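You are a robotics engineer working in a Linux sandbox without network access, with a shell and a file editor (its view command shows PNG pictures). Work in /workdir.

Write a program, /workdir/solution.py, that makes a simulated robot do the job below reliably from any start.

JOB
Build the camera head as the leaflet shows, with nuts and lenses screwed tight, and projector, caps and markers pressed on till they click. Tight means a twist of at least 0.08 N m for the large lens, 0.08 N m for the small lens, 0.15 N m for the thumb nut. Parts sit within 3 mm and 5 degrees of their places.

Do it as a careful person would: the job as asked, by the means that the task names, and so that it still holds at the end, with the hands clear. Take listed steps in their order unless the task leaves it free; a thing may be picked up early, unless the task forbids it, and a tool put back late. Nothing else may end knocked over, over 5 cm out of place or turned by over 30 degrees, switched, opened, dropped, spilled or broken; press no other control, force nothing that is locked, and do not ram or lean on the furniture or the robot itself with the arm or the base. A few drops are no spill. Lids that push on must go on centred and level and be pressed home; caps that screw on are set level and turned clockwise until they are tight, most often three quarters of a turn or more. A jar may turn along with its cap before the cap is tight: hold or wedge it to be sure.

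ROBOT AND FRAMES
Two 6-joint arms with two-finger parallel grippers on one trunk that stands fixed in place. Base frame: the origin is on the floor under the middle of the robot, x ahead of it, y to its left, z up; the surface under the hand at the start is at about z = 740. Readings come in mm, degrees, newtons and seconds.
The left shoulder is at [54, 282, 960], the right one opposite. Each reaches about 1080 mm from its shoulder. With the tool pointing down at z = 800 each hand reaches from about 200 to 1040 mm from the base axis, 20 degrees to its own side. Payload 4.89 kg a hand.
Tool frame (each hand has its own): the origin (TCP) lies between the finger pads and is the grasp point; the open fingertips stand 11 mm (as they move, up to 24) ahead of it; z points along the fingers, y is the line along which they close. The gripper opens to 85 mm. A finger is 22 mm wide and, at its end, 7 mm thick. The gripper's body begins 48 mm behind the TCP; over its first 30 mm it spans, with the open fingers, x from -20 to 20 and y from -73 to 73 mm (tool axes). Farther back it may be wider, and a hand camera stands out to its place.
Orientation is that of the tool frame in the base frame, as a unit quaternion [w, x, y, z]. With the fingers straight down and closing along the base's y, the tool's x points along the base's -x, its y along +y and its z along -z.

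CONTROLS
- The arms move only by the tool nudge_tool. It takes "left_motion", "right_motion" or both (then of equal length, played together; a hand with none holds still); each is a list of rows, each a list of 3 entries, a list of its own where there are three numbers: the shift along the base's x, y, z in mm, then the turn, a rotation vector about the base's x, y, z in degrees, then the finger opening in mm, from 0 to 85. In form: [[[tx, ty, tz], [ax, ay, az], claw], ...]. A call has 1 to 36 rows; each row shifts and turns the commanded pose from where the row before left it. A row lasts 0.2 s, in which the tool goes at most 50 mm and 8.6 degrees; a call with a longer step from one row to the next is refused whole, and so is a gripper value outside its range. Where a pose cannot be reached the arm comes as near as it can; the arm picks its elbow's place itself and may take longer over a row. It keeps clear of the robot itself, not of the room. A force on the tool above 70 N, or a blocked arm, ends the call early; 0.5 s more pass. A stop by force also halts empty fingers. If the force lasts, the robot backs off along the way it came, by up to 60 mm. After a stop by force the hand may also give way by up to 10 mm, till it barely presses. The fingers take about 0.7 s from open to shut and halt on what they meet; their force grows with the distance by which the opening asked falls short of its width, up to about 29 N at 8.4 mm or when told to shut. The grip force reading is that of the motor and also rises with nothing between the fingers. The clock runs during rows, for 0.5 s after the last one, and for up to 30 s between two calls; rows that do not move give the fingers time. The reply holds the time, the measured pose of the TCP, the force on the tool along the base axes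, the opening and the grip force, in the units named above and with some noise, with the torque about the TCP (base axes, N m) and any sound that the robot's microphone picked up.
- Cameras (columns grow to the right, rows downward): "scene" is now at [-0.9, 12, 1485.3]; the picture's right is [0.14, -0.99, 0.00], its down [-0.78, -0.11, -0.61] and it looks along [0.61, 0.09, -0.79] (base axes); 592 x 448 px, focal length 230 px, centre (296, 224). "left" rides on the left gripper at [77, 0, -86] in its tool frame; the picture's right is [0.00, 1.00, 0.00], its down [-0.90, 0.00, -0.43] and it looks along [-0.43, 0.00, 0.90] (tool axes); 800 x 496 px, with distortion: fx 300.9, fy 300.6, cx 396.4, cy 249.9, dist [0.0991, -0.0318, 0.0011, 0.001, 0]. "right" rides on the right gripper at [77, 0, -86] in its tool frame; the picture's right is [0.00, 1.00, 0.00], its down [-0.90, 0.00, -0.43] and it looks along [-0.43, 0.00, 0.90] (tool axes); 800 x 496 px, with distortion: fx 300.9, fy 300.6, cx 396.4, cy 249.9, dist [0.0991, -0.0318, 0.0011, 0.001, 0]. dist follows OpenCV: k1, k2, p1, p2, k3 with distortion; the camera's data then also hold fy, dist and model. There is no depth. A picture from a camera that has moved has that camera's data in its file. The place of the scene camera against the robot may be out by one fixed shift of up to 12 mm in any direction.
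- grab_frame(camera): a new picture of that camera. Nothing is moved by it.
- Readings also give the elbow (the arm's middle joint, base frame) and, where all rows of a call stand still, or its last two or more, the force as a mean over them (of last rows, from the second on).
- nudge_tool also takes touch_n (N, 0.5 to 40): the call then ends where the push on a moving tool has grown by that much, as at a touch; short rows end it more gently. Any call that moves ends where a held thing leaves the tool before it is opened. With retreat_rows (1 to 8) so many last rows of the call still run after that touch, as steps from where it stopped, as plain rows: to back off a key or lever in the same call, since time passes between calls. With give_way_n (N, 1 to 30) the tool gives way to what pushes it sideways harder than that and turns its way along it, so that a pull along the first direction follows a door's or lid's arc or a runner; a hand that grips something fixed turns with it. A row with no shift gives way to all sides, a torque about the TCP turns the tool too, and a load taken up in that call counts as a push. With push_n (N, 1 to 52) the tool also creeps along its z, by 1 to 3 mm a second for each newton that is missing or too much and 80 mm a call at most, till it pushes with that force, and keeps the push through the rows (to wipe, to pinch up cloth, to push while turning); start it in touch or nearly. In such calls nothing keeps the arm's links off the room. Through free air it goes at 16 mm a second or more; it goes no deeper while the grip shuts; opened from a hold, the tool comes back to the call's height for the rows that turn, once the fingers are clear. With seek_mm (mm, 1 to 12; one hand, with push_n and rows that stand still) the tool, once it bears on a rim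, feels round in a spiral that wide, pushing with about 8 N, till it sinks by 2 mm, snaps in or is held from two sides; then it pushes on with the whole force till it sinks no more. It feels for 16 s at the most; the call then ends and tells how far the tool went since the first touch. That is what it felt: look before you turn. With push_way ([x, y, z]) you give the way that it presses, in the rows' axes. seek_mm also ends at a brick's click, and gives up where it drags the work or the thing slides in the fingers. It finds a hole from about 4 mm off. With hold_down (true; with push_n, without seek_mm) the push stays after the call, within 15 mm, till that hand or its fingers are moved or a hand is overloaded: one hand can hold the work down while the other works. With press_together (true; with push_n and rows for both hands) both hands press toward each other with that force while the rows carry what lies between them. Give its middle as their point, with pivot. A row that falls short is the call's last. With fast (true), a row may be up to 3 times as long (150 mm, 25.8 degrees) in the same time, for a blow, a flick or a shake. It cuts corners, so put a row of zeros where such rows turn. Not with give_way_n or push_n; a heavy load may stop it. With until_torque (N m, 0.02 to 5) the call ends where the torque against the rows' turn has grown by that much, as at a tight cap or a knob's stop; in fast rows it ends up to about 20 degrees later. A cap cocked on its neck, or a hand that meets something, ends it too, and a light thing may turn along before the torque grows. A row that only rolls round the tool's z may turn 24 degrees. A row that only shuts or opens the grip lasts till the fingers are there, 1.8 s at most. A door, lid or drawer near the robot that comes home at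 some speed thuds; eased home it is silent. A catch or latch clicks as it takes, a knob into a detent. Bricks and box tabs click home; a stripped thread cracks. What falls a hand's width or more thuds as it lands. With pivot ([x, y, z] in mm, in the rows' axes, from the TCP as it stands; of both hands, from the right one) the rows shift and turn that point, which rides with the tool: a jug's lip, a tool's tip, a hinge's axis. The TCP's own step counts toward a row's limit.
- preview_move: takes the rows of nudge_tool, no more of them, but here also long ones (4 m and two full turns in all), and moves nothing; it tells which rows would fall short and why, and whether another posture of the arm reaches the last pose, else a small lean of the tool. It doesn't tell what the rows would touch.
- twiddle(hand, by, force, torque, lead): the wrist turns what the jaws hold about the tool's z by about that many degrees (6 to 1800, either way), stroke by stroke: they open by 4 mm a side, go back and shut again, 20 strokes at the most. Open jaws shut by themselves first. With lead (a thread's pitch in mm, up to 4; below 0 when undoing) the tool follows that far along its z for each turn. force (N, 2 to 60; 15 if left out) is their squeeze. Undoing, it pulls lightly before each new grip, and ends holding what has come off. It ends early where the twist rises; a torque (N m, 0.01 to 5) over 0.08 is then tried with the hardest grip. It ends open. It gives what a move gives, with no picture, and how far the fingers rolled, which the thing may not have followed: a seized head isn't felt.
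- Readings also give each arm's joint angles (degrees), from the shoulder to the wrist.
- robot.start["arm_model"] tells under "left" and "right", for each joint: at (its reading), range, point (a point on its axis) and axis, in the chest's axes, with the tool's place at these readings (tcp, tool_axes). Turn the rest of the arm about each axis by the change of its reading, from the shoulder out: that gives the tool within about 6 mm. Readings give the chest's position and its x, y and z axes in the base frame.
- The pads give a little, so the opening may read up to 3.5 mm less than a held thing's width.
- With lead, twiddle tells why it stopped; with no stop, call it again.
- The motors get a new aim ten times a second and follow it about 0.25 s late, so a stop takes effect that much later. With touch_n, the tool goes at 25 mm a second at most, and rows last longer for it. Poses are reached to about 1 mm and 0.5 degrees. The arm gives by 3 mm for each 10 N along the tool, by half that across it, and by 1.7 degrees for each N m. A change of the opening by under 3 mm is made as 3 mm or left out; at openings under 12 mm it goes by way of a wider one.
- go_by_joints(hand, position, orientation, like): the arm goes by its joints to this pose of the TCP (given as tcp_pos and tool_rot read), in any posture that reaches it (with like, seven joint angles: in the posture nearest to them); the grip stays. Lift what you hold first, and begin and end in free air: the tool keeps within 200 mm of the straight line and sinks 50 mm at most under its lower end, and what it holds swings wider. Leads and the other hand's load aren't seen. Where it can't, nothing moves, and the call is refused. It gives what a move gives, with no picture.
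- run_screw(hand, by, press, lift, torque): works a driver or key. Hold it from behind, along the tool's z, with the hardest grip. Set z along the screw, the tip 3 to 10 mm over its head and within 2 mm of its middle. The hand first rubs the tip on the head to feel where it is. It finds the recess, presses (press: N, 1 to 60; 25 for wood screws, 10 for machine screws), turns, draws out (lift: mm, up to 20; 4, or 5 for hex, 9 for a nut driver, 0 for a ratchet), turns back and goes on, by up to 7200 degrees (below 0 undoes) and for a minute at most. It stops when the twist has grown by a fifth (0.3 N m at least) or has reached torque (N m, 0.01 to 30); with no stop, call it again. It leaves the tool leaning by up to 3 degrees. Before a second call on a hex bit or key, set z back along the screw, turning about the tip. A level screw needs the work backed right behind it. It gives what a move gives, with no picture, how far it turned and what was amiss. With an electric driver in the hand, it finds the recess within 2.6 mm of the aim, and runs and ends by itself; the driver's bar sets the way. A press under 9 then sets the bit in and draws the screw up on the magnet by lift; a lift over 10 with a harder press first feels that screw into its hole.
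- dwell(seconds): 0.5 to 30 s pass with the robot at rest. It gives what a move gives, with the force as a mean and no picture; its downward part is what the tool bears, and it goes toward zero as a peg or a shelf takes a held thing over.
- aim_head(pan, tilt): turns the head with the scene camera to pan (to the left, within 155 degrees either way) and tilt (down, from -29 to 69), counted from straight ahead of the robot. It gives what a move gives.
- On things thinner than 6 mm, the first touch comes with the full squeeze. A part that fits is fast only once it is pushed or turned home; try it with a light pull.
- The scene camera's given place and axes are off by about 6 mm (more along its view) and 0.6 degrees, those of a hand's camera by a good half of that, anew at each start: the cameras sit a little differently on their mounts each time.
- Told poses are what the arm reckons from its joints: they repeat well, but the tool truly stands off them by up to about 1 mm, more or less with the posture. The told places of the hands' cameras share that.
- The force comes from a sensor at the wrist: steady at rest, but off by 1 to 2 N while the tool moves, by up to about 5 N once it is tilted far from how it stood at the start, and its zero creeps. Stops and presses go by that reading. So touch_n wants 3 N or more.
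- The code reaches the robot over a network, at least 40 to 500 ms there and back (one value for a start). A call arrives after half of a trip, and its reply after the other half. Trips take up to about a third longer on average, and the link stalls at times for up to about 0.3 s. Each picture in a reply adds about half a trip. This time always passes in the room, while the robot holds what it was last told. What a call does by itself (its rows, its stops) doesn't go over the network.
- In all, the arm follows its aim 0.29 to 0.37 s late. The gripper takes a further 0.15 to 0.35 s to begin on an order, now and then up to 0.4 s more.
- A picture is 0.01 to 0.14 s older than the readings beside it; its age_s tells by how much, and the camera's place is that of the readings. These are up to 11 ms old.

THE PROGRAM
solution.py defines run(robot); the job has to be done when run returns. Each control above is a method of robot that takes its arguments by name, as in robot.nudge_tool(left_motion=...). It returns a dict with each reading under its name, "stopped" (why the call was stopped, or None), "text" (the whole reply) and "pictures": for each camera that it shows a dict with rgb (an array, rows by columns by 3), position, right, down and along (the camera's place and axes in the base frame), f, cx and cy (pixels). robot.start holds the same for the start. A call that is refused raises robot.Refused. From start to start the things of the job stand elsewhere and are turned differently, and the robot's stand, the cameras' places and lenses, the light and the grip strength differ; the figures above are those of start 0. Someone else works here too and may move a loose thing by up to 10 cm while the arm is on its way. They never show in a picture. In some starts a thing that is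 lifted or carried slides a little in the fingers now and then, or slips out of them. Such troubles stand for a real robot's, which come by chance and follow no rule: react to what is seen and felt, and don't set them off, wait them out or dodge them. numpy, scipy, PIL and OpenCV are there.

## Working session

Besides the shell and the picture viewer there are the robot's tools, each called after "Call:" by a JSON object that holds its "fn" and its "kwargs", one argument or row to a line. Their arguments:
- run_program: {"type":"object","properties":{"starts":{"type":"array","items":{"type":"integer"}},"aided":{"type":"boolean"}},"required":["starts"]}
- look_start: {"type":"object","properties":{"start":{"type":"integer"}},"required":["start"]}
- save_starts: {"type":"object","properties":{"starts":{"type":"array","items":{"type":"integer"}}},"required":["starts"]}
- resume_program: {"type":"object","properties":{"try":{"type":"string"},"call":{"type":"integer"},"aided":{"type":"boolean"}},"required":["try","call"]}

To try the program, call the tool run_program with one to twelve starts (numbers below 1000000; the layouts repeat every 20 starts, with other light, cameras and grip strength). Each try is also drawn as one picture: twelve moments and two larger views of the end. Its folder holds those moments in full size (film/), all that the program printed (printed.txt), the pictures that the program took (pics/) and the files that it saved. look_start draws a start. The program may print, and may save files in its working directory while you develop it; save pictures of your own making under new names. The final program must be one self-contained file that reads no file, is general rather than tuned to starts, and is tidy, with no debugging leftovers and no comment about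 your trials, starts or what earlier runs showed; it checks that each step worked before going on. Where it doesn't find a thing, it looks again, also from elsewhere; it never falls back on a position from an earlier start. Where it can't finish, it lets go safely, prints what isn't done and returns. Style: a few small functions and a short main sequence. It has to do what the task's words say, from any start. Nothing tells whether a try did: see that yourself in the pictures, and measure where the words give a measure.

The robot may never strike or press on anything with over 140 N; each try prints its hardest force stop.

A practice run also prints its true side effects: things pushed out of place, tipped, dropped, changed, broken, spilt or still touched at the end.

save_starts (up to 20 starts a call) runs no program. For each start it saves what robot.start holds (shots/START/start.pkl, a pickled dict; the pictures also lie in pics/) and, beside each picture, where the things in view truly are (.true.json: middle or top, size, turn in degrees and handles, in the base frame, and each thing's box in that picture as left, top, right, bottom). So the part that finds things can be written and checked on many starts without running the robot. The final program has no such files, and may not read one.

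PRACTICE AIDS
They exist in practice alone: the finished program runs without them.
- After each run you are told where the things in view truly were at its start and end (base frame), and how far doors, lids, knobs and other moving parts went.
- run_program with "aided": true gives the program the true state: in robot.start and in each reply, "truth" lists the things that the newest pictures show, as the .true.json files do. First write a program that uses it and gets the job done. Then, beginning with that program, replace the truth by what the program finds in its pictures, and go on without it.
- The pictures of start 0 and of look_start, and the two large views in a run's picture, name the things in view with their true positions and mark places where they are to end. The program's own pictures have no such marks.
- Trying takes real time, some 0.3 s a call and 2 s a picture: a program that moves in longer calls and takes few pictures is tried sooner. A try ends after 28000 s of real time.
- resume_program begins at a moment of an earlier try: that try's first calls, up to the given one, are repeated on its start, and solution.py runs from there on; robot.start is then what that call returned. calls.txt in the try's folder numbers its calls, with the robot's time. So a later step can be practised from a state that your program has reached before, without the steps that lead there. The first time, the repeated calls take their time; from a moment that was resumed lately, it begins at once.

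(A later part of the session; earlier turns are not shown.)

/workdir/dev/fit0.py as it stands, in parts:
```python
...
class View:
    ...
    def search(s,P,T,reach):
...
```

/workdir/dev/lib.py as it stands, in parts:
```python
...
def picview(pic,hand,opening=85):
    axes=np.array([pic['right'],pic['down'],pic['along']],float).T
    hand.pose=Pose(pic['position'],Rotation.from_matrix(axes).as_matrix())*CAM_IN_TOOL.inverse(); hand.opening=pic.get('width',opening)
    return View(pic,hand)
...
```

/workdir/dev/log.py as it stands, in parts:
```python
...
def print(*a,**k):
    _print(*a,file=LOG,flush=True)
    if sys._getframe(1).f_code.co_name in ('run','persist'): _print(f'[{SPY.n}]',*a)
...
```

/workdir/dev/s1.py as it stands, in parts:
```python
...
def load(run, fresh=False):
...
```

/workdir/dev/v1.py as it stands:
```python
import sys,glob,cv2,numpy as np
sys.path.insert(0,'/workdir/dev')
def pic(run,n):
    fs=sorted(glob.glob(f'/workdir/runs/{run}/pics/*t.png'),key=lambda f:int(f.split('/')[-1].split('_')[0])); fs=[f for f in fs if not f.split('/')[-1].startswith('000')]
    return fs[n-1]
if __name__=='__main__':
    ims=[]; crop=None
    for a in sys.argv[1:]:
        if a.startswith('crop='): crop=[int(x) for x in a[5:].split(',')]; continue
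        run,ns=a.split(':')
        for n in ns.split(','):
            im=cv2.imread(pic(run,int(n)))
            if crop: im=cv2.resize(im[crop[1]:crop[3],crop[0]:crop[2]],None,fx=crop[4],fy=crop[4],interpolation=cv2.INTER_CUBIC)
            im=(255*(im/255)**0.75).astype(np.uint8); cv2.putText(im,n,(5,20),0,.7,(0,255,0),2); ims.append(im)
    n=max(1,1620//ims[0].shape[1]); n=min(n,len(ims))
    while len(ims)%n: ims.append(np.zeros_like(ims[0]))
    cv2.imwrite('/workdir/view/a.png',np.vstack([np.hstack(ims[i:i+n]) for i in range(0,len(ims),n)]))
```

Call:
{"fn": "run_program", "kwargs": {
  "starts": [121,124,125,127,129,130,133,134,136,137,138,139],
  "aided": false
}}

```text
start 121: the program ran to its end; ended at 1851 s after 555 calls; force stops 0; side effects: none; picture: runs/030_start121/film.png
truly, at the start (base frame, mm): camera head frame middle [731.0, 39.0, 767.0], turned -10.0 degrees; blue camera middle [855.0, -75.0, 760.0], turned -7.0 degrees; red camera middle [872.0, 156.0, 760.0], turned -55.0 degrees; clamp plate middle [796.0, -261.0, 761.0], turned -92.0 degrees; large lens middle [742.0, 213.0, 768.0], turned -81.0 degrees; large lens cap middle [563.0, 99.0, 745.0], turned -21.0 degrees; small lens middle [806.0, 243.0, 764.0], turned -147.0 degrees; small lens cap middle [654.0, 251.0, 751.0], turned -166.0 degrees; dot projector middle [538.0, -19.0, 750.0], turned -4.0 degrees; thumb nut middle [611.0, -222.0, 747.0], turned -22.0 degrees; thumb nut middle [703.0, -78.0, 747.0], turned 163.0 degrees; tracking marker middle [600.0, -305.0, 748.0], turned 27.0 degrees; tracking marker middle [875.0, -182.0, 748.0], turned 123.0 degrees; tracking marker middle [862.0, -250.0, 748.0], turned 3.0 degrees; parts board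 middle [756.0, 305.0, 746.0], turned -85.0 degrees; parts board middle [734.0, -259.0, 748.0], turned -92.0 degrees
truly, at the end (base frame, mm): camera head frame middle [730.0, 38.0, 767.0], turned -11.0 degrees; blue camera middle [677.0, 48.0, 770.0], turned 79.0 degrees; red camera middle [783.0, 27.0, 770.0], turned -101.0 degrees; clamp plate middle [731.0, 37.0, 784.0], turned 169.0 degrees; large lens middle [677.0, 48.0, 807.0], turned -167.0 degrees; large lens cap middle [677.0, 48.0, 826.0], turned 28.0 degrees; small lens middle [783.0, 27.0, 803.0], turned -158.0 degrees; small lens cap middle [783.0, 27.0, 818.0], turned 167.0 degrees; dot projector middle [730.0, 38.0, 770.0], turned -180.0 degrees; thumb nut middle [832.0, 17.0, 795.0], turned -63.0 degrees; thumb nut middle [628.0, 58.0, 795.0], turned -132.0 degrees; tracking marker middle [659.0, 88.0, 784.0], turned 97.0 degrees; tracking marker middle [762.0, 67.0, 784.0], turned -121.0 degrees
the blue camera has moved; looking again
the tracking marker slipped out of the fingers; looking again
all parts are mounted

start 124: the program ran to its end; ended at 1689 s after 548 calls; force stops 0; side effects: none; picture: runs/030_start124/film.png
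truly, at the start (base frame, mm): camera head frame middle [636.0, 7.0, 767.0], turned 2.0 degrees; blue camera middle [907.0, 377.0, 760.0], turned -20.0 degrees; red camera middle [525.0, 282.0, 760.0], turned 104.0 degrees; clamp plate middle [712.0, -225.0, 761.0], turned -84.0 degrees; large lens middle [616.0, 284.0, 768.0], turned -43.0 degrees; large lens cap middle [712.0, 141.0, 745.0], turned -164.0 degrees; small lens middle [585.0, 154.0, 756.0], turned 58.0 degrees; small lens cap middle [598.0, 431.0, 745.0], turned 98.0 degrees; dot projector middle [471.0, 125.0, 750.0], turned -176.0 degrees; thumb nut middle [800.0, -63.0, 747.0], turned -50.0 degrees; thumb nut middle [579.0, -263.0, 755.0], turned -34.0 degrees; tracking marker middle [522.0, 93.0, 748.0], turned -159.0 degrees; tracking marker middle [651.0, -386.0, 748.0], turned -3.0 degrees; tracking marker middle [626.0, -310.0, 756.0], turned 77.0 degrees; parts board middle [680.0, 285.0, 746.0], turned -90.0 degrees; parts board middle [650.0, -232.0, 748.0], turned -84.0 degrees
truly, at the end (base frame, mm): camera head frame middle [633.0, 8.0, 767.0], turned 2.0 degrees; blue camera middle [579.0, 6.0, 770.0], turned -87.0 degrees; red camera middle [687.0, 11.0, 770.0], turned 92.0 degrees; clamp plate middle [634.0, 8.0, 784.0], turned 3.0 degrees; large lens middle [579.0, 6.0, 807.0], turned -129.0 degrees; large lens cap middle [579.0, 6.0, 826.0], turned 108.0 degrees; small lens middle [687.0, 11.0, 803.0], turned 47.0 degrees; small lens cap middle [687.0, 11.0, 818.0], turned 54.0 degrees; dot projector middle [633.0, 8.0, 770.0], turned -168.0 degrees; thumb nut middle [737.0, 13.0, 795.0], turned -72.0 degrees; thumb nut middle [529.0, 4.0, 795.0], turned 66.0 degrees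; tracking marker middle [551.0, 40.0, 784.0], turned -90.0 degrees; tracking marker middle [714.0, -23.0, 784.0], turned -94.0 degrees; tracking marker middle [657.0, 44.0, 784.0], turned 118.0 degrees
the tracking marker is not in its place; looking again
all parts are mounted

start 125: the program ran to its end; ended at 1453 s after 447 calls; force stops 0; side effects: none; picture: runs/030_start125/film.png
truly, at the start (base frame, mm): camera head frame middle [712.0, 39.0, 767.0], turned -87.0 degrees; blue camera middle [859.0, -72.0, 760.0], turned 4.0 degrees; red camera middle [827.0, 49.0, 760.0], turned 135.0 degrees; clamp plate middle [792.0, -245.0, 761.0], turned -90.0 degrees; large lens middle [869.0, 399.0, 760.0], turned 115.0 degrees; large lens cap middle [553.0, 143.0, 745.0], turned -73.0 degrees; small lens middle [842.0, 274.0, 756.0], turned 152.0 degrees; small lens cap middle [743.0, 466.0, 745.0], turned -18.0 degrees; dot projector middle [668.0, 402.0, 758.0], turned -20.0 degrees; thumb nut middle [578.0, 21.0, 747.0], turned -73.0 degrees; thumb nut middle [631.0, -355.0, 755.0], turned -179.0 degrees; tracking marker middle [629.0, 102.0, 748.0], turned -34.0 degrees; tracking marker middle [606.0, -105.0, 748.0], turned -149.0 degrees; tracking marker middle [585.0, -152.0, 748.0], turned -174.0 degrees; parts board middle [664.0, 309.0, 746.0], turned -91.0 degrees; parts board middle [730.0, -245.0, 748.0], turned -90.0 degrees
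truly, at the end (base frame, mm): camera head frame middle [711.0, 39.0, 767.0], turned -87.0 degrees; blue camera middle [708.0, 93.0, 770.0], turned 3.0 degrees; red camera middle [714.0, -15.0, 770.0], turned -177.0 degrees; clamp plate middle [711.0, 40.0, 784.0], turned -87.0 degrees; large lens middle [708.0, 93.0, 807.0], turned 117.0 degrees; large lens cap middle [708.0, 93.0, 826.0], turned -85.0 degrees; small lens middle [714.0, -15.0, 803.0], turned 124.0 degrees; small lens cap middle [714.0, -15.0, 818.0], turned -61.0 degrees; dot projector middle [711.0, 39.0, 770.0], turned -54.0 degrees; thumb nut middle [706.0, 143.0, 795.0], turned -37.0 degrees; thumb nut middle [717.0, -64.0, 795.0], turned 131.0 degrees; tracking marker middle [681.0, -42.0, 784.0], turned -157.0 degrees
all parts are mounted

start 127: the program ran to its end; ended at 1784 s after 522 calls; force stops 0; side effects: none; picture: runs/030_start127/film.png
truly, at the start (base frame, mm): camera head frame middle [709.0, 38.0, 767.0], turned -88.0 degrees; blue camera middle [618.0, 12.0, 760.0], turned 154.0 degrees; red camera middle [595.0, 194.0, 760.0], turned -5.0 degrees; clamp plate middle [739.0, -266.0, 761.0], turned -95.0 degrees; large lens middle [910.0, 451.0, 760.0], turned 98.0 degrees; large lens cap middle [882.0, 5.0, 745.0], turned -179.0 degrees; small lens middle [681.0, 239.0, 764.0], turned -42.0 degrees; small lens cap middle [595.0, 130.0, 745.0], turned 157.0 degrees; dot projector middle [739.0, 336.0, 758.0], turned 146.0 degrees; thumb nut middle [647.0, -357.0, 755.0], turned 20.0 degrees; thumb nut middle [826.0, 13.0, 747.0], turned 147.0 degrees; tracking marker middle [480.0, -288.0, 748.0], turned -4.0 degrees; tracking marker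 middle [824.0, -58.0, 748.0], turned -10.0 degrees; tracking marker middle [881.0, -247.0, 748.0], turned -72.0 degrees; parts board middle [712.0, 286.0, 746.0], turned -89.0 degrees; parts board middle [677.0, -261.0, 748.0], turned -95.0 degrees
truly, at the end (base frame, mm): camera head frame middle [708.0, 39.0, 767.0], turned -88.0 degrees; blue camera middle [707.0, 93.0, 770.0], turned -178.0 degrees; red camera middle [710.0, -15.0, 770.0], turned 2.0 degrees; clamp plate middle [708.0, 39.0, 784.0], turned -88.0 degrees; large lens middle [707.0, 93.0, 807.0], turned 84.0 degrees; large lens cap middle [707.0, 93.0, 826.0], turned -154.0 degrees; small lens middle [710.0, -15.0, 803.0], turned -55.0 degrees; small lens cap middle [710.0, -15.0, 818.0], turned 158.0 degrees; dot projector middle [708.0, 39.0, 770.0], turned 29.0 degrees; thumb nut middle [711.0, -65.0, 795.0], turned -31.0 degrees; thumb nut middle [705.0, 143.0, 795.0], turned -177.0 degrees; tracking marker middle [676.0, -42.0, 784.0], turned -83.0 degrees; tracking marker middle [740.0, 120.0, 784.0], turned -36.0 degrees; tracking marker middle [744.0, 14.0, 784.0], turned -154.0 degrees
the tracking marker has moved; looking again
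all parts are mounted

start 129: the program ran to its end; ended at 2040 s after 674 calls; force stops 0; side effects: none; picture: runs/030_start129/film.png
truly, at the start (base frame, mm): camera head frame middle [684.0, 3.0, 767.0], turned -3.0 degrees; blue camera middle [636.0, 288.0, 768.0], turned 82.0 degrees; red camera middle [640.0, 113.0, 760.0], turned 36.0 degrees; clamp plate middle [742.0, -245.0, 761.0], turned -90.0 degrees; large lens middle [482.0, 118.0, 760.0], turned 32.0 degrees; large lens cap middle [531.0, 310.0, 753.0], turned -124.0 degrees; small lens middle [720.0, 162.0, 756.0], turned -169.0 degrees; small lens cap middle [774.0, 375.0, 745.0], turned 168.0 degrees; dot projector middle [471.0, 50.0, 750.0], turned -143.0 degrees; thumb nut middle [683.0, -78.0, 747.0], turned 99.0 degrees; thumb nut middle [517.0, -119.0, 747.0], turned -81.0 degrees; tracking marker middle [845.0, -216.0, 748.0], turned 75.0 degrees; tracking marker middle [592.0, -456.0, 748.0], turned 47.0 degrees; tracking marker middle [776.0, -86.0, 748.0], turned 58.0 degrees; parts board middle [680.0, -245.0, 748.0], turned -90.0 degrees; parts board middle [566.0, 313.0, 746.0], turned -98.0 degrees
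truly, at the end (base frame, mm): camera head frame middle [684.0, 3.0, 767.0], turned -2.0 degrees; blue camera middle [630.0, 5.0, 770.0], turned -2.0 degrees; red camera middle [738.0, 2.0, 770.0], turned -2.0 degrees; clamp plate middle [685.0, 3.0, 784.0], turned 179.0 degrees; large lens middle [630.0, 5.0, 807.0], turned 74.0 degrees; large lens cap middle [630.0, 5.0, 826.0], turned -105.0 degrees; small lens middle [738.0, 2.0, 803.0], turned 174.0 degrees; small lens cap middle [738.0, 2.0, 818.0], turned 137.0 degrees; dot projector middle [684.0, 3.0, 770.0], turned -69.0 degrees; thumb nut middle [580.0, 6.0, 795.0], turned 156.0 degrees; thumb nut middle [788.0, 0.0, 795.0], turned -83.0 degrees; tracking marker middle [711.0, 38.0, 784.0], turned 169.0 degrees; tracking marker middle [763.0, -34.0, 784.0], turned -174.0 degrees; tracking marker middle [605.0, 41.0, 784.0], turned 20.0 degrees; parts board middle [566.0, 313.0, 746.0], turned -98.0 degrees
the dot projector slipped out of the fingers; looking again
the thumb nut slipped out of the fingers; looking again
the large lens cap slipped out of the fingers; looking again
all parts are mounted

start 130: the program ran to its end; ended at 1727 s after 540 calls; force stops 0; side effects: none; picture: runs/030_start130/film.png
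truly, at the start (base frame, mm): camera head frame middle [688.0, 47.0, 767.0], turned -88.0 degrees; blue camera middle [847.0, 250.0, 760.0], turned -116.0 degrees; red camera middle [867.0, 349.0, 760.0], turned 5.0 degrees; clamp plate middle [740.0, -259.0, 761.0], turned -86.0 degrees; large lens middle [528.0, 111.0, 760.0], turned -111.0 degrees; large lens cap middle [616.0, 394.0, 751.0], turned -139.0 degrees; small lens middle [597.0, -62.0, 756.0], turned -148.0 degrees; small lens cap middle [697.0, 451.0, 745.0], turned 43.0 degrees; dot projector middle [724.0, 233.0, 758.0], turned 70.0 degrees; thumb nut middle [599.0, 130.0, 747.0], turned -46.0 degrees; thumb nut middle [607.0, -9.0, 747.0], turned 117.0 degrees; tracking marker middle [764.0, 93.0, 748.0], turned 179.0 degrees; tracking marker middle [788.0, -98.0, 748.0], turned 72.0 degrees; tracking marker middle [509.0, -63.0, 748.0], turned -134.0 degrees; parts board middle [678.0, -264.0, 748.0], turned -86.0 degrees; parts board middle [680.0, 285.0, 746.0], turned -90.0 degrees
truly, at the end (base frame, mm): camera head frame middle [686.0, 49.0, 767.0], turned -87.0 degrees; blue camera middle [684.0, 103.0, 770.0], turned -89.0 degrees; red camera middle [689.0, -5.0, 770.0], turned 3.0 degrees; clamp plate middle [686.0, 49.0, 784.0], turned 93.0 degrees; large lens middle [684.0, 103.0, 807.0], turned -110.0 degrees; large lens cap middle [684.0, 103.0, 826.0], turned 134.0 degrees; small lens middle [689.0, -5.0, 803.0], turned -72.0 degrees; small lens cap middle [689.0, -5.0, 818.0], turned -5.0 degrees; dot projector middle [686.0, 49.0, 770.0], turned 31.0 degrees; thumb nut middle [682.0, 153.0, 795.0], turned 1.0 degrees; thumb nut middle [691.0, -55.0, 795.0], turned 81.0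 degrees; tracking marker middle [718.0, 131.0, 784.0], turned 159.0 degrees; tracking marker middle [722.0, 25.0, 784.0], turned -49.0 degrees; tracking marker middle [655.0, -32.0, 784.0], turned 143.0 degrees
the small lens slipped out of the fingers; looking again
all parts are mounted

start 133: the program ran to its end; ended at 1967 s after 567 calls; force stops 0; side effects: none; picture: runs/030_start133/film.png
truly, at the start (base frame, mm): camera head frame middle [558.0, -35.0, 767.0], turned 37.0 degrees; blue camera middle [658.0, 227.0, 768.0], turned 96.0 degrees; red camera middle [756.0, -15.0, 760.0], turned 36.0 degrees; clamp plate middle [763.0, -291.0, 761.0], turned -88.0 degrees; large lens middle [677.0, 288.0, 768.0], turned -13.0 degrees; large lens cap middle [809.0, 351.0, 745.0], turned -116.0 degrees; small lens middle [610.0, 262.0, 764.0], turned 78.0 degrees; small lens cap middle [507.0, 146.0, 745.0], turned -167.0 degrees; dot projector middle [788.0, 86.0, 750.0], turned 117.0 degrees; thumb nut middle [733.0, 90.0, 747.0], turned 27.0 degrees; thumb nut middle [566.0, -230.0, 747.0], turned 59.0 degrees; tracking marker middle [709.0, -325.0, 756.0], turned -160.0 degrees; tracking marker middle [624.0, -212.0, 756.0], turned 48.0 degrees; tracking marker middle [797.0, -119.0, 748.0], turned 26.0 degrees; parts board middle [680.0, 235.0, 746.0], turned -90.0 degrees; parts board middle [701.0, -293.0, 748.0], turned -88.0 degrees
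truly, at the end (base frame, mm): camera head frame middle [558.0, -35.0, 767.0], turned 37.0 degrees; blue camera middle [515.0, -68.0, 770.0], turned 127.0 degrees; red camera middle [601.0, -2.0, 770.0], turned 36.0 degrees; clamp plate middle [558.0, -35.0, 784.0], turned 37.0 degrees; large lens middle [515.0, -68.0, 807.0], turned -62.0 degrees; large lens cap middle [515.0, -68.0, 826.0], turned 164.0 degrees; small lens middle [601.0, -2.0, 803.0], turned 55.0 degrees; small lens cap middle [601.0, -2.0, 818.0], turned 170.0 degrees; dot projector middle [558.0, -35.0, 770.0], turned 36.0 degrees; thumb nut middle [640.0, 28.0, 795.0], turned 13.0 degrees; thumb nut middle [475.0, -98.0, 795.0], turned -54.0 degrees; tracking marker middle [643.0, -14.0, 784.0], turned 104.0 degrees; tracking marker middle [473.0, -55.0, 784.0], turned 142.0 degrees; tracking marker middle [557.0, 9.0, 784.0], turned -48.0 degrees
the blue camera slipped out of the fingers; looking again
the dot projector slipped out of the fingers; looking again
the large lens cap slipped out of the fingers; looking again
all parts are mounted

start 134: the program ran to its end; ended at 1468 s after 465 calls; force stops 0; side effects: none; picture: runs/030_start134/film.png
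truly, at the start (base frame, mm): camera head frame middle [770.0, 80.0, 767.0], turned -90.0 degrees; blue camera middle [699.0, 482.0, 760.0], turned -111.0 degrees; red camera middle [587.0, 192.0, 760.0], turned 103.0 degrees; clamp plate middle [794.0, -227.0, 761.0], turned -99.0 degrees; large lens middle [611.0, 409.0, 760.0], turned 116.0 degrees; large lens cap middle [925.0, 446.0, 745.0], turned 16.0 degrees; small lens middle [798.0, 311.0, 764.0], turned 89.0 degrees; small lens cap middle [738.0, 342.0, 753.0], turned 62.0 degrees; dot projector middle [922.0, 179.0, 750.0], turned -180.0 degrees; thumb nut middle [848.0, 123.0, 747.0], turned -63.0 degrees; thumb nut middle [890.0, -120.0, 747.0], turned -129.0 degrees; tracking marker middle [633.0, -5.0, 748.0], turned 7.0 degrees; tracking marker middle [879.0, 19.0, 748.0], turned -58.0 degrees; tracking marker middle [725.0, -301.0, 756.0], turned 42.0 degrees; parts board middle [780.0, 335.0, 746.0], turned -90.0 degrees; parts board middle [733.0, -218.0, 748.0], turned -99.0 degrees
truly, at the end (base frame, mm): camera head frame middle [769.0, 81.0, 767.0], turned -91.0 degrees; blue camera middle [769.0, 135.0, 770.0], turned -90.0 degrees; red camera middle [768.0, 27.0, 770.0], turned 90.0 degrees; clamp plate middle [768.0, 81.0, 784.0], turned 89.0 degrees; large lens middle [769.0, 135.0, 807.0], turned 120.0 degrees; large lens cap middle [769.0, 135.0, 826.0], turned 15.0 degrees; small lens middle [768.0, 27.0, 803.0], turned 74.0 degrees; small lens cap middle [768.0, 27.0, 818.0], turned 29.0 degrees; dot projector middle [769.0, 81.0, 770.0], turned 68.0 degrees; thumb nut middle [770.0, 185.0, 795.0], turned -28.0 degrees; thumb nut middle [768.0, -23.0, 795.0], turned 162.0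 degrees; tracking marker middle [803.0, 55.0, 784.0], turned 5.0 degrees; tracking marker middle [804.0, 161.0, 784.0], turned -162.0 degrees; tracking marker middle [733.0, 1.0, 784.0], turned -42.0 degrees
all parts are mounted

start 136: the program ran to its end; ended at 1784 s after 526 calls; force stops 0; side effects: none; picture: runs/030_start136/film.png
truly, at the start (base frame, mm): camera head frame middle [809.0, -71.0, 767.0], turned -88.0 degrees; blue camera middle [793.0, 348.0, 754.0], turned 116.0 degrees; red camera middle [725.0, 253.0, 768.0], turned -112.0 degrees; clamp plate middle [847.0, -366.0, 761.0], turned -101.0 degrees; large lens middle [952.0, -78.0, 760.0], turned -58.0 degrees; large lens cap middle [795.0, 225.0, 753.0], turned 137.0 degrees; small lens middle [616.0, -57.0, 756.0], turned -136.0 degrees; small lens cap middle [618.0, 77.0, 745.0], turned -43.0 degrees; dot projector middle [1098.0, 235.0, 750.0], turned -71.0 degrees; thumb nut middle [714.0, -15.0, 747.0], turned 156.0 degrees; tracking marker middle [915.0, 5.0, 748.0], turned -5.0 degrees; tracking marker middle [702.0, -143.0, 748.0], turned 151.0 degrees; tracking marker middle [608.0, -366.0, 748.0], turned -169.0 degrees; parts board middle [786.0, -354.0, 748.0], turned -101.0 degrees; parts board middle [801.0, 214.0, 746.0], turned -88.0 degrees
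truly, at the end (base frame, mm): camera head frame middle [809.0, -70.0, 767.0], turned -88.0 degrees; blue camera middle [807.0, -16.0, 770.0], turned -178.0 degrees; red camera middle [811.0, -124.0, 770.0], turned -178.0 degrees; clamp plate middle [809.0, -70.0, 784.0], turned -87.0 degrees; large lens middle [807.0, -16.0, 807.0], turned -60.0 degrees; large lens cap middle [807.0, -16.0, 826.0], turned 154.0 degrees; small lens middle [811.0, -124.0, 803.0], turned -164.0 degrees; small lens cap middle [811.0, -124.0, 818.0], turned -71.0 degrees; dot projector middle [809.0, -70.0, 770.0], turned 69.0 degrees; thumb nut middle [804.0, 34.0, 795.0], turned -153.0 degrees; tracking marker middle [840.0, 11.0, 784.0], turned 100.0 degrees
all parts are mounted

start 137: the program ran to its end; ended at 1652 s after 462 calls; force stops 0; side effects: none; picture: runs/030_start137/film.png
truly, at the start (base frame, mm): camera head frame middle [844.0, 77.0, 767.0], turned -90.0 degrees; blue camera middle [747.0, 200.0, 760.0], turned 77.0 degrees; red camera middle [904.0, 263.0, 768.0], turned -89.0 degrees; clamp plate middle [915.0, -201.0, 761.0], turned -80.0 degrees; large lens middle [642.0, 83.0, 760.0], turned 83.0 degrees; large lens cap middle [734.0, 472.0, 750.0], turned -107.0 degrees; small lens middle [779.0, 371.0, 764.0], turned -86.0 degrees; small lens cap middle [734.0, 391.0, 753.0], turned -175.0 degrees; dot projector middle [952.0, 180.0, 750.0], turned -70.0 degrees; thumb nut middle [810.0, -253.0, 755.0], turned -19.0 degrees; thumb nut middle [725.0, 86.0, 747.0], turned -174.0 degrees; tracking marker middle [738.0, -120.0, 752.0], turned 152.0 degrees; tracking marker middle [715.0, -153.0, 748.0], turned 82.0 degrees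; tracking marker middle [681.0, -32.0, 748.0], turned -171.0 degrees; parts board middle [854.0, -212.0, 748.0], turned -80.0 degrees; parts board middle [831.0, 364.0, 746.0], turned -92.0 degrees
truly, at the end (base frame, mm): camera head frame middle [823.0, 86.0, 767.0], turned -89.0 degrees; blue camera middle [823.0, 139.0, 770.0], turned 91.0 degrees; red camera middle [824.0, 32.0, 770.0], turned -90.0 degrees; clamp plate middle [823.0, 85.0, 784.0], turned -89.0 degrees; large lens middle [823.0, 139.0, 807.0], turned 99.0 degrees; large lens cap middle [823.0, 139.0, 826.0], turned -74.0 degrees; small lens middle [824.0, 32.0, 803.0], turned -116.0 degrees; small lens cap middle [824.0, 32.0, 818.0], turned 155.0 degrees; dot projector middle [823.0, 86.0, 770.0], turned 165.0 degrees; thumb nut middle [825.0, -18.0, 795.0], turned -82.0 degrees; thumb nut middle [822.0, 190.0, 795.0], turned -153.0 degrees; tracking marker middle [859.0, 60.0, 784.0], turned -13.0 degrees; tracking marker middle [789.0, 5.0, 784.0], turned -142.0 degrees; tracking marker middle [857.0, 166.0, 784.0], turned -120.0 degrees
all parts are mounted

start 138: the program ran to its end; ended at 1981 s after 651 calls; force stops 0; side effects: none; picture: runs/030_start138/film.png
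truly, at the start (base frame, mm): camera head frame middle [865.0, -9.0, 767.0], turned 59.0 degrees; blue camera middle [863.0, 331.0, 768.0], turned 173.0 degrees; red camera middle [989.0, 309.0, 760.0], turned -104.0 degrees; clamp plate middle [859.0, -356.0, 761.0], turned -104.0 degrees; large lens middle [1003.0, 368.0, 760.0], turned -49.0 degrees; large lens cap middle [626.0, 160.0, 745.0], turned 160.0 degrees; small lens middle [698.0, 97.0, 756.0], turned 35.0 degrees; small lens cap middle [764.0, 282.0, 753.0], turned -37.0 degrees; dot projector middle [720.0, 373.0, 750.0], turned 103.0 degrees; thumb nut middle [753.0, -311.0, 755.0], turned -27.0 degrees; thumb nut middle [708.0, -100.0, 747.0], turned -97.0 degrees; tracking marker middle [947.0, -258.0, 748.0], turned -106.0 degrees; tracking marker middle [660.0, -439.0, 748.0], turned -145.0 degrees; tracking marker middle [570.0, -426.0, 748.0], turned -123.0 degrees; parts board middle [798.0, -341.0, 748.0], turned -104.0 degrees
truly, at the end (base frame, mm): camera head frame middle [827.0, 5.0, 767.0], turned 82.0 degrees; blue camera middle [820.0, -48.0, 770.0], turned 171.0 degrees; red camera middle [836.0, 58.0, 770.0], turned -98.0 degrees; clamp plate middle [827.0, 5.0, 784.0], turned 82.0 degrees; large lens middle [820.0, -48.0, 807.0], turned -71.0 degrees; large lens cap middle [820.0, -48.0, 826.0], turned 121.0 degrees; small lens middle [836.0, 58.0, 803.0], turned 63.0 degrees; small lens cap middle [836.0, 58.0, 818.0], turned -46.0 degrees; dot projector middle [827.0, 5.0, 770.0], turned 15.0 degrees; thumb nut middle [843.0, 108.0, 795.0], turned 20.0 degrees; tracking marker middle [781.0, -69.0, 784.0], turned 61.0 degrees; tracking marker middle [796.0, 36.0,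 784.0], turned 69.0 degrees; tracking marker middle [874.0, 79.0, 784.0], turned 11.0 degrees
the red camera slipped out of the fingers; looking again
the tracking marker slipped out of the fingers; looking again
all parts are mounted

start 139: the program ran to its end; ended at 1508 s after 454 calls; force stops 0; side effects: none; picture: runs/030_start139/film.png
truly, at the start (base frame, mm): camera head frame middle [564.0, 112.0, 767.0], turned 15.0 degrees; blue camera middle [559.0, 223.0, 760.0], turned 55.0 degrees; red camera middle [646.0, 243.0, 760.0], turned 121.0 degrees; clamp plate middle [692.0, -145.0, 761.0], turned -90.0 degrees; large lens middle [419.0, 336.0, 760.0], turned 76.0 degrees; large lens cap middle [562.0, 490.0, 752.0], turned -167.0 degrees; small lens middle [702.0, 521.0, 756.0], turned 61.0 degrees; small lens cap middle [757.0, 375.0, 750.0], turned 104.0 degrees; dot projector middle [714.0, 233.0, 750.0], turned -57.0 degrees; thumb nut middle [444.0, -143.0, 747.0], turned 161.0 degrees; thumb nut middle [755.0, 133.0, 747.0], turned -75.0 degrees; tracking marker middle [526.0, 35.0, 748.0], turned -16.0 degrees; tracking marker middle [774.0, -180.0, 748.0], turned -46.0 degrees; tracking marker middle [777.0, -137.0, 748.0], turned -138.0 degrees; parts board middle [630.0, -145.0, 748.0], turned -90.0 degrees; parts board middle [645.0, 390.0, 746.0], turned -94.0 degrees
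truly, at the end (base frame, mm): camera head frame middle [563.0, 114.0, 767.0], turned 14.0 degrees; blue camera middle [511.0, 100.0, 770.0], turned 14.0 degrees; red camera middle [615.0, 128.0, 770.0], turned 104.0 degrees; clamp plate middle [563.0, 114.0, 784.0], turned -166.0 degrees; large lens middle [511.0, 100.0, 807.0], turned -15.0 degrees; large lens cap middle [511.0, 100.0, 826.0], turned 161.0 degrees; small lens middle [615.0, 128.0, 803.0], turned 15.0 degrees; small lens cap middle [615.0, 128.0, 818.0], turned 89.0 degrees; dot projector middle [563.0, 114.0, 770.0], turned 151.0 degrees; thumb nut middle [462.0, 88.0, 795.0], turned 59.0 degrees; thumb nut middle [664.0, 140.0, 795.0], turned -96.0 degrees; tracking marker middle [477.0, 128.0, 784.0], turned -157.0 degrees; tracking marker middle [649.0, 100.0, 784.0], turned -142.0 degrees; tracking marker middle [580.0, 154.0, 784.0], turned -114.0 degrees
all parts are mounted
```

```bash
cd /workdir/dev && cat > v2.py <<'EOF'
import sys,glob,cv2,numpy as np
ims=[]
for d in sorted(glob.glob(f'/workdir/runs/{sys.argv[1]}_start*')):
    fs=sorted(glob.glob(d+'/pics/*t.png'),key=lambda f:int(f.split('/')[-1].split('_')[0]))
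    im=cv2.imread(fs[-2])[0:340,60:740]; im=(255*(im/255)**0.7).astype(np.uint8)
    cv2.putText(im,d.split('start')[1],(5,22),0,.8,(0,200,0),2); ims.append(cv2.resize(im,None,fx=.8,fy=.8,interpolation=cv2.INTER_AREA))
while len(ims)%3: ims.append(np.zeros_like(ims[0]))
cv2.imwrite('/workdir/view/a.png',np.vstack([np.hstack(ims[i:i+3]) for i in range(0,len(ims),3)]))
EOF
python3 v2.py 030
```

```text
(no output)
```

View /workdir/view/a.png

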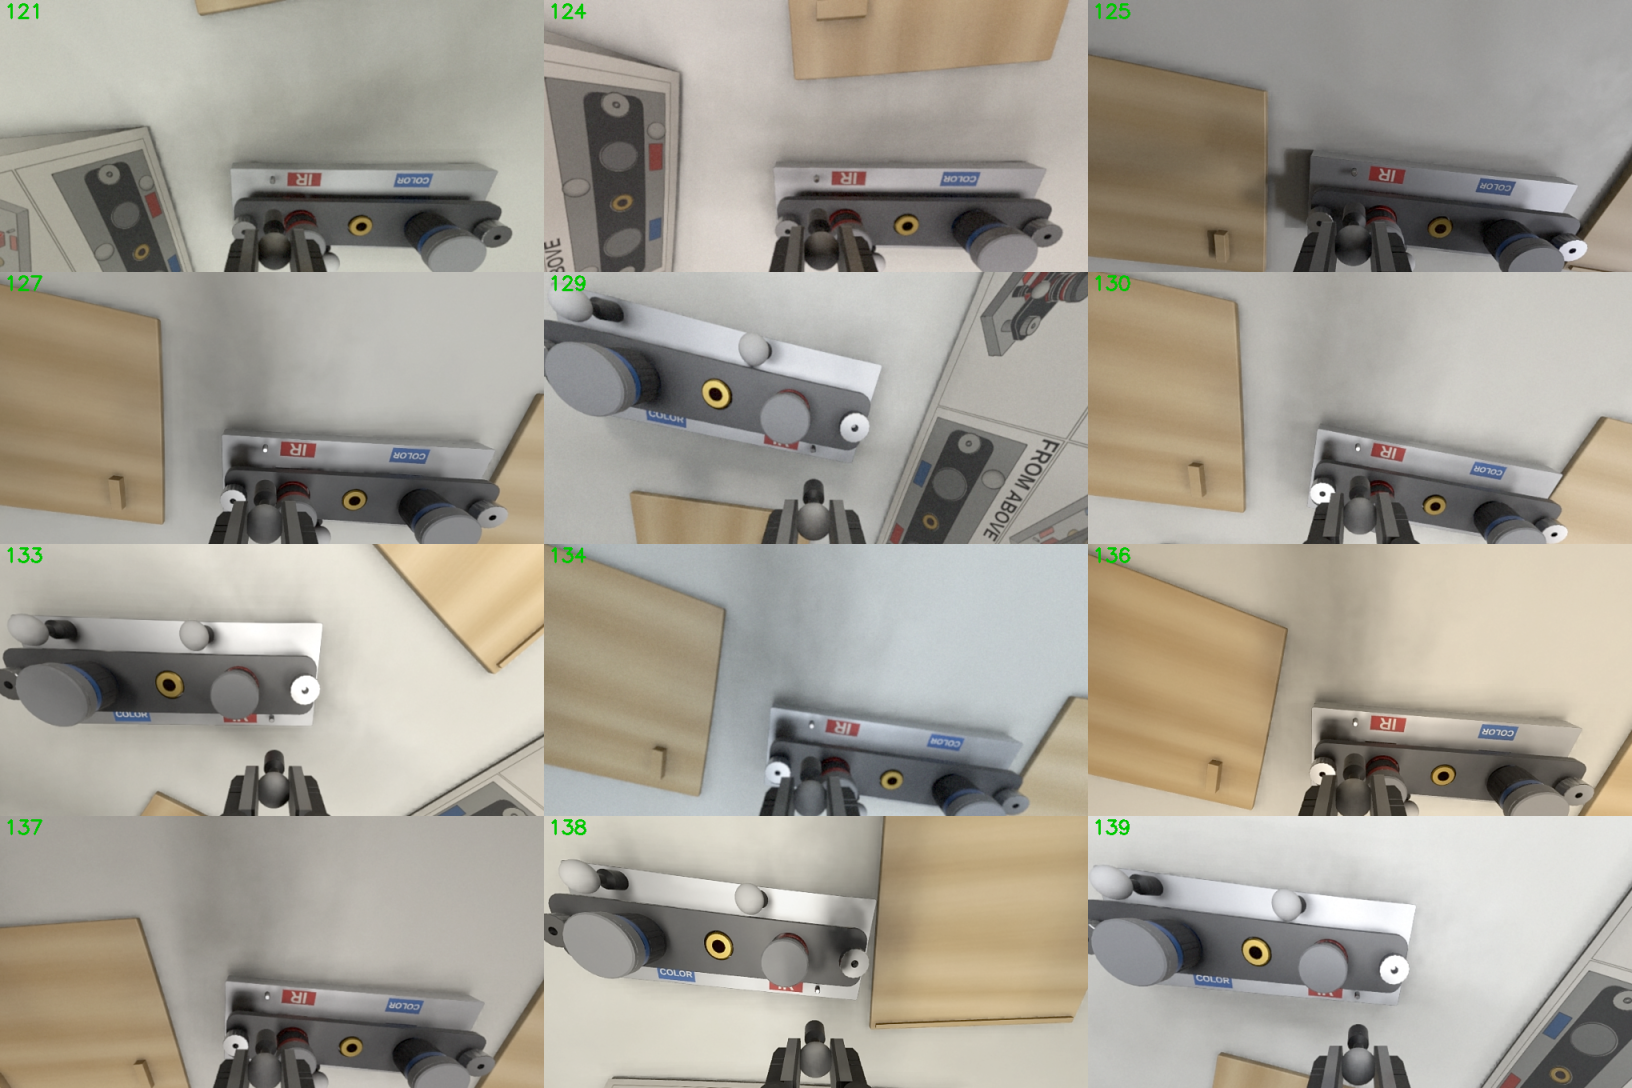

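```bash
cd /workdir/dev && python3 - <<'EOF'
import glob,cv2,numpy as np,json
from lib import *
from v1 import pic
rows=[]
for s,c in ((121,(730,38)),(125,(711,39)),(136,(809,-70))):
    d=f'/workdir/runs/030_start{s}'
    im=cv2.imread(sorted(glob.glob(d+'/film/*.png'))[-1]); j=json.load(open(sorted(glob.glob(d+'/pics/000_scene.json'))[0]))
    p=np.array([*c,790])-j['position']; u=j['cx']+j['f']*(p@j['right'])/(p@j['along']); v=j['cy']+j['f']*(p@j['down'])/(p@j['along'])
    k=im.shape[1]/592; u,v=int(u*k),int(v*k); h=int(40*k)
    a=cv2.resize(im[v-h:v+h,u-h:u+h],(496,496),interpolation=cv2.INTER_LANCZOS4); a=(255*(a/255)**0.7).astype(np.uint8)
    fs=sorted(glob.glob(d+'/pics/*t.png'),key=lambda f:int(f.split('/')[-1].split('_')[0]))
    b=cv2.imread(fs[-2]); b=(255*(b/255)**0.7).astype(np.uint8); cv2.putText(a,str(s),(5,22),0,.8,(0,200,0),2)
    rows.append(np.hstack([a,b])); print(im.shape)
cv2.imwrite('/workdir/view/a.png',np.vstack(rows))
EOF
```

```text
(400, 640, 3)
(400, 640, 3)
(400, 640, 3)
```

View /workdir/view/a.png

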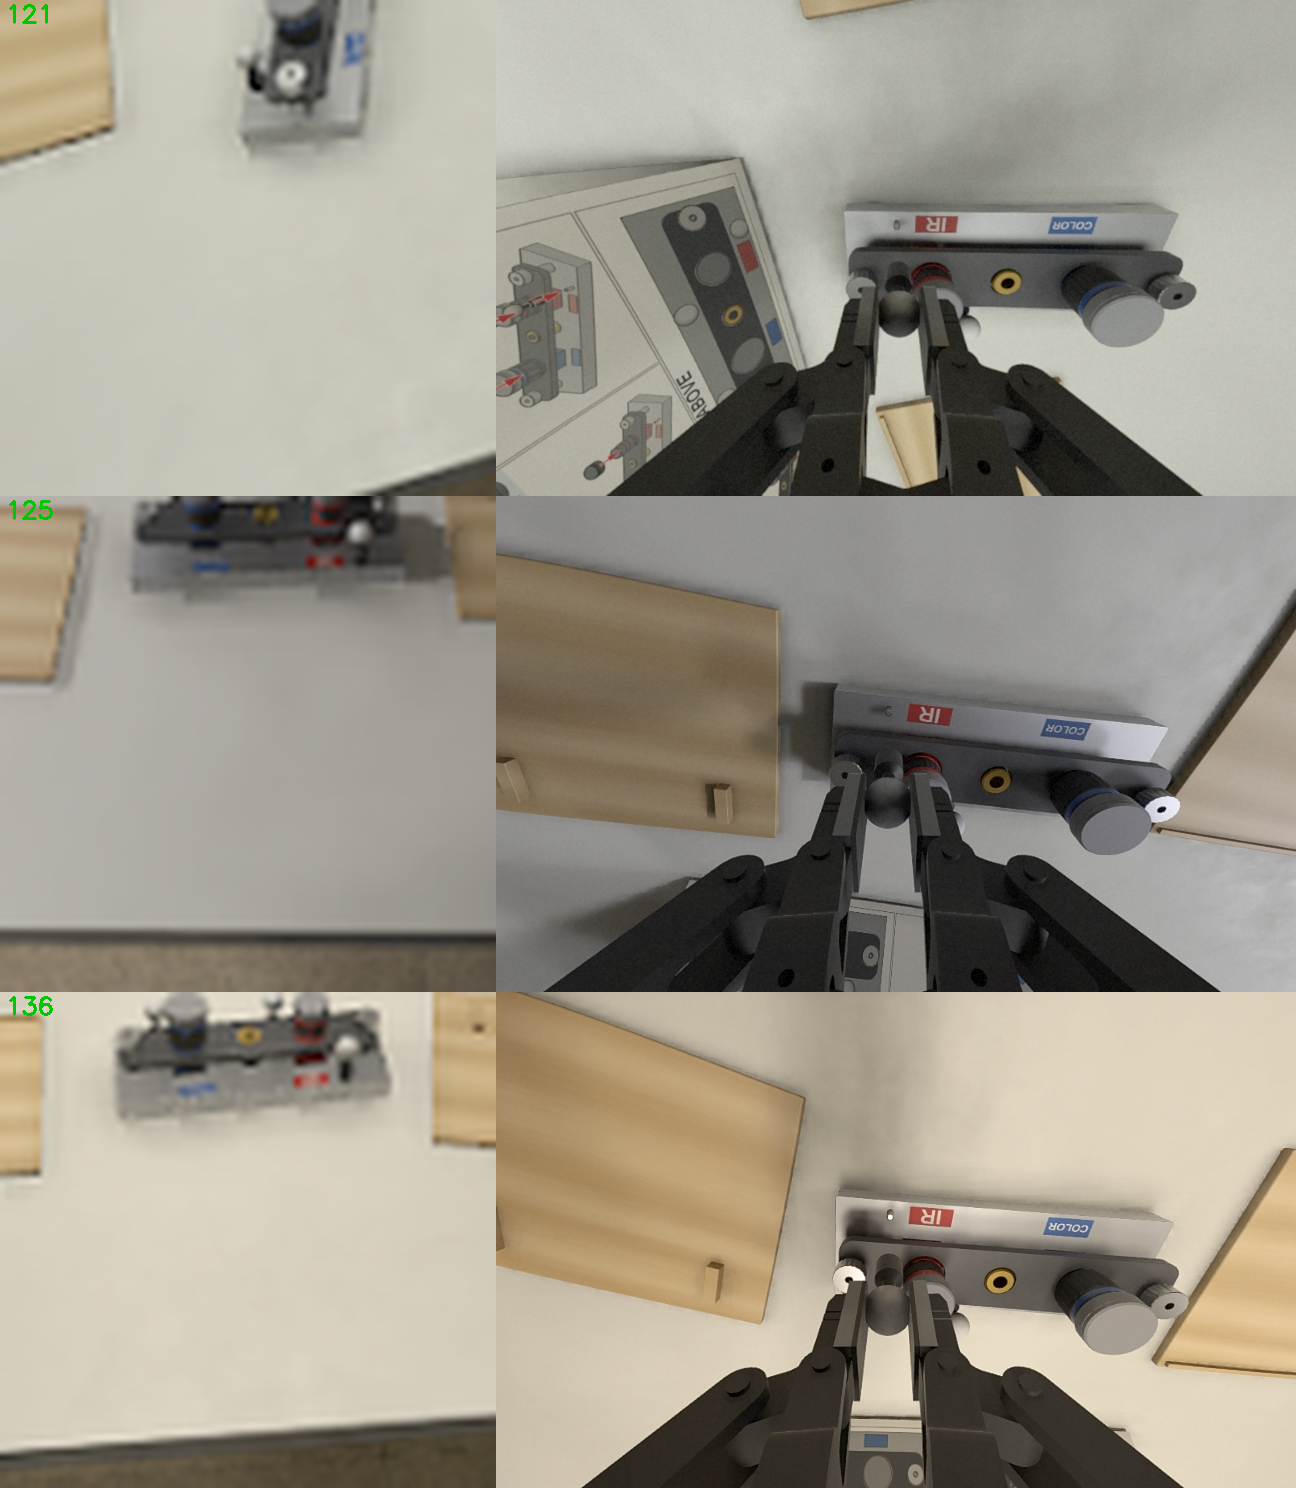

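```bash
cd /workdir/dev && python3 - <<'EOF'
import glob,cv2,numpy as np
ims=[]
for d in sorted(glob.glob('/workdir/runs/030_start*')):
    im=cv2.imread(sorted(glob.glob(d+'/film/*.png'))[-1])[130:260,240:400]
    a=cv2.resize(im,None,fx=2.6,fy=2.6,interpolation=cv2.INTER_LANCZOS4); a=(255*(a/255)**0.7).astype(np.uint8); cv2.putText(a,d.split('start')[1],(5,22),0,.8,(0,200,0),2); ims.append(a)
cv2.imwrite('/workdir/view/a.png',np.vstack([np.hstack(ims[i:i+4]) for i in range(0,12,4)]))
EOF
```

```text
(no output)
```

View /workdir/view/a.png

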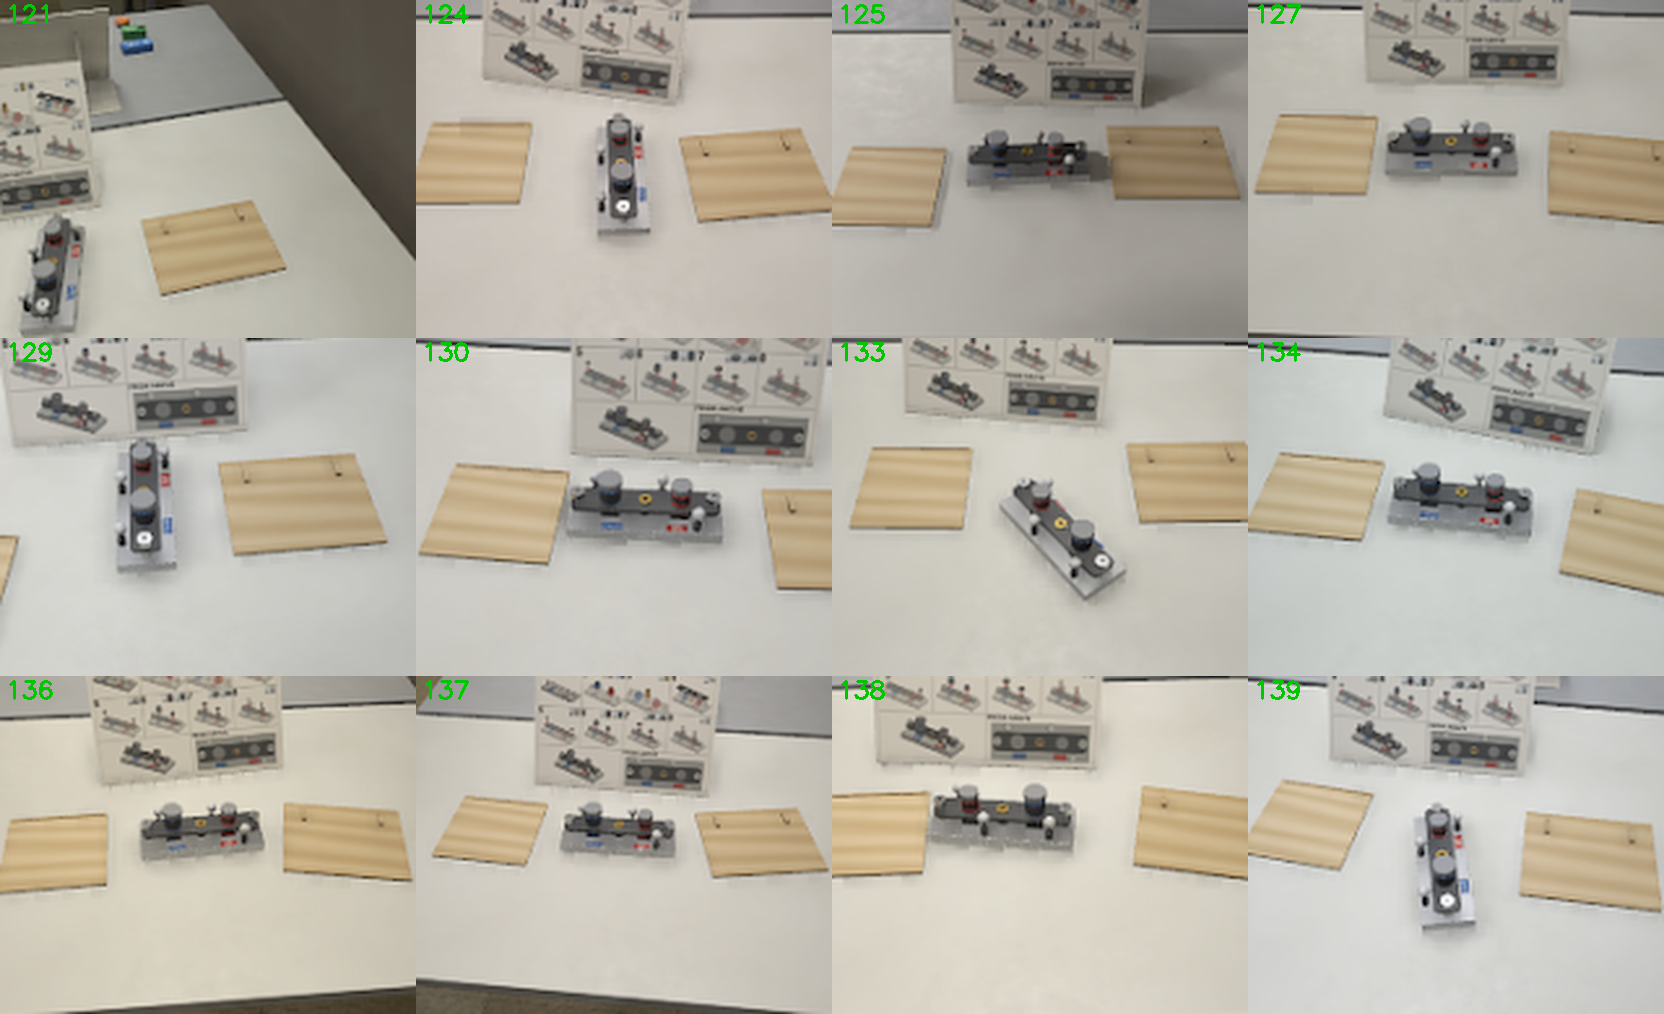

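```bash
cd /workdir/dev && grep -A19 "== large lens \[" ../runs/026_start100/log.txt | grep "twidd\|until_torque\|push_n" | cut -c1-330; python3 - <<'EOF'
import glob,re,collections,numpy as np,pickle
T=collections.defaultdict(list)
for f in sorted(glob.glob('/workdir/runs/02[4-6]_*/log.txt')):
    for l in open(f):
        m=re.match(r'== (.*) \[',l)
        if m: kind=m[1]
        if 'until_torque' in l:
            m=re.search(r'Tz (\S+)',l); r=re.search(r'stopped in row (\d+)',l)
            T[kind].append((float(m[1]),int(r[1]) if r else 99,'torque' in l.split('stopped')[-1] if r else False,f.split('/')[-2]))
for k,v in T.items():
    ok=[x for x in v if x[2]]; print(k,len(v),len(ok),'Tz',np.percentile([abs(x[0]) for x in ok],[0,10,50,100]),'rows',np.percentile([x[1] for x in ok],[0,10,50,90,100]))
d=pickle.load(open(sorted(glob.glob('/workdir/runs/025_start81/grip*.pkl'))[-1],'rb')); print([t for t in d['truth'] if 'large lens' in t['name']][:1])
EOF
```

```text
      [251] twidd {'by': 720, 'force': 15, 'torque': 0.10400000000000001, 'lead': 0.8} z 828.1 F [-0.1, 0.4, 0.6] Tz 0.01 w 50.8 fingers rolled: 720.0 | strokes: 6
      [252] twidd {'by': 720, 'force': 15, 'torque': 0.10400000000000001, 'lead': 0.8} z 828.0 F [-0.4, 0.1, 0.5] Tz 0.01 w 50.8 fingers rolled: 710.0 | strokes: 7 | stopped: the twist at the wrist rose to the torque asked for
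      [255] nudge {'push_n': 10} z 828.1 F [-2.0, 0.7, 11.0] Tz -0.02 w 33.5 
      [256] nudge {'push_n': 10, 'until_torque': 0.11199999999999999} z 828.3 F [0.0, -0.4, 0.9] Tz -0.01 w 33.5 stopped in row 3 (left hand): the torque grew by the amount asked
thumb nut 70 69 Tz [0.   0.03 0.1  0.33] rows [ 2.   3.   7.  14.2 21. ]
large lens 34 34 Tz [0.   0.   0.02 0.05] rows [3. 3. 3. 4. 4.]
small lens 34 34 Tz [0.    0.01  0.015 0.04 ] rows [3. 3. 3. 3. 4.]
[{'name': 'large lens', 'centre': [675.0, 49.0, 807.0], 'size': [34.0, 34.0, 40.0], 'yaw': -165.0, 'tilt': 0, 'foot_top_z': [787.0, 827.0]}]
```

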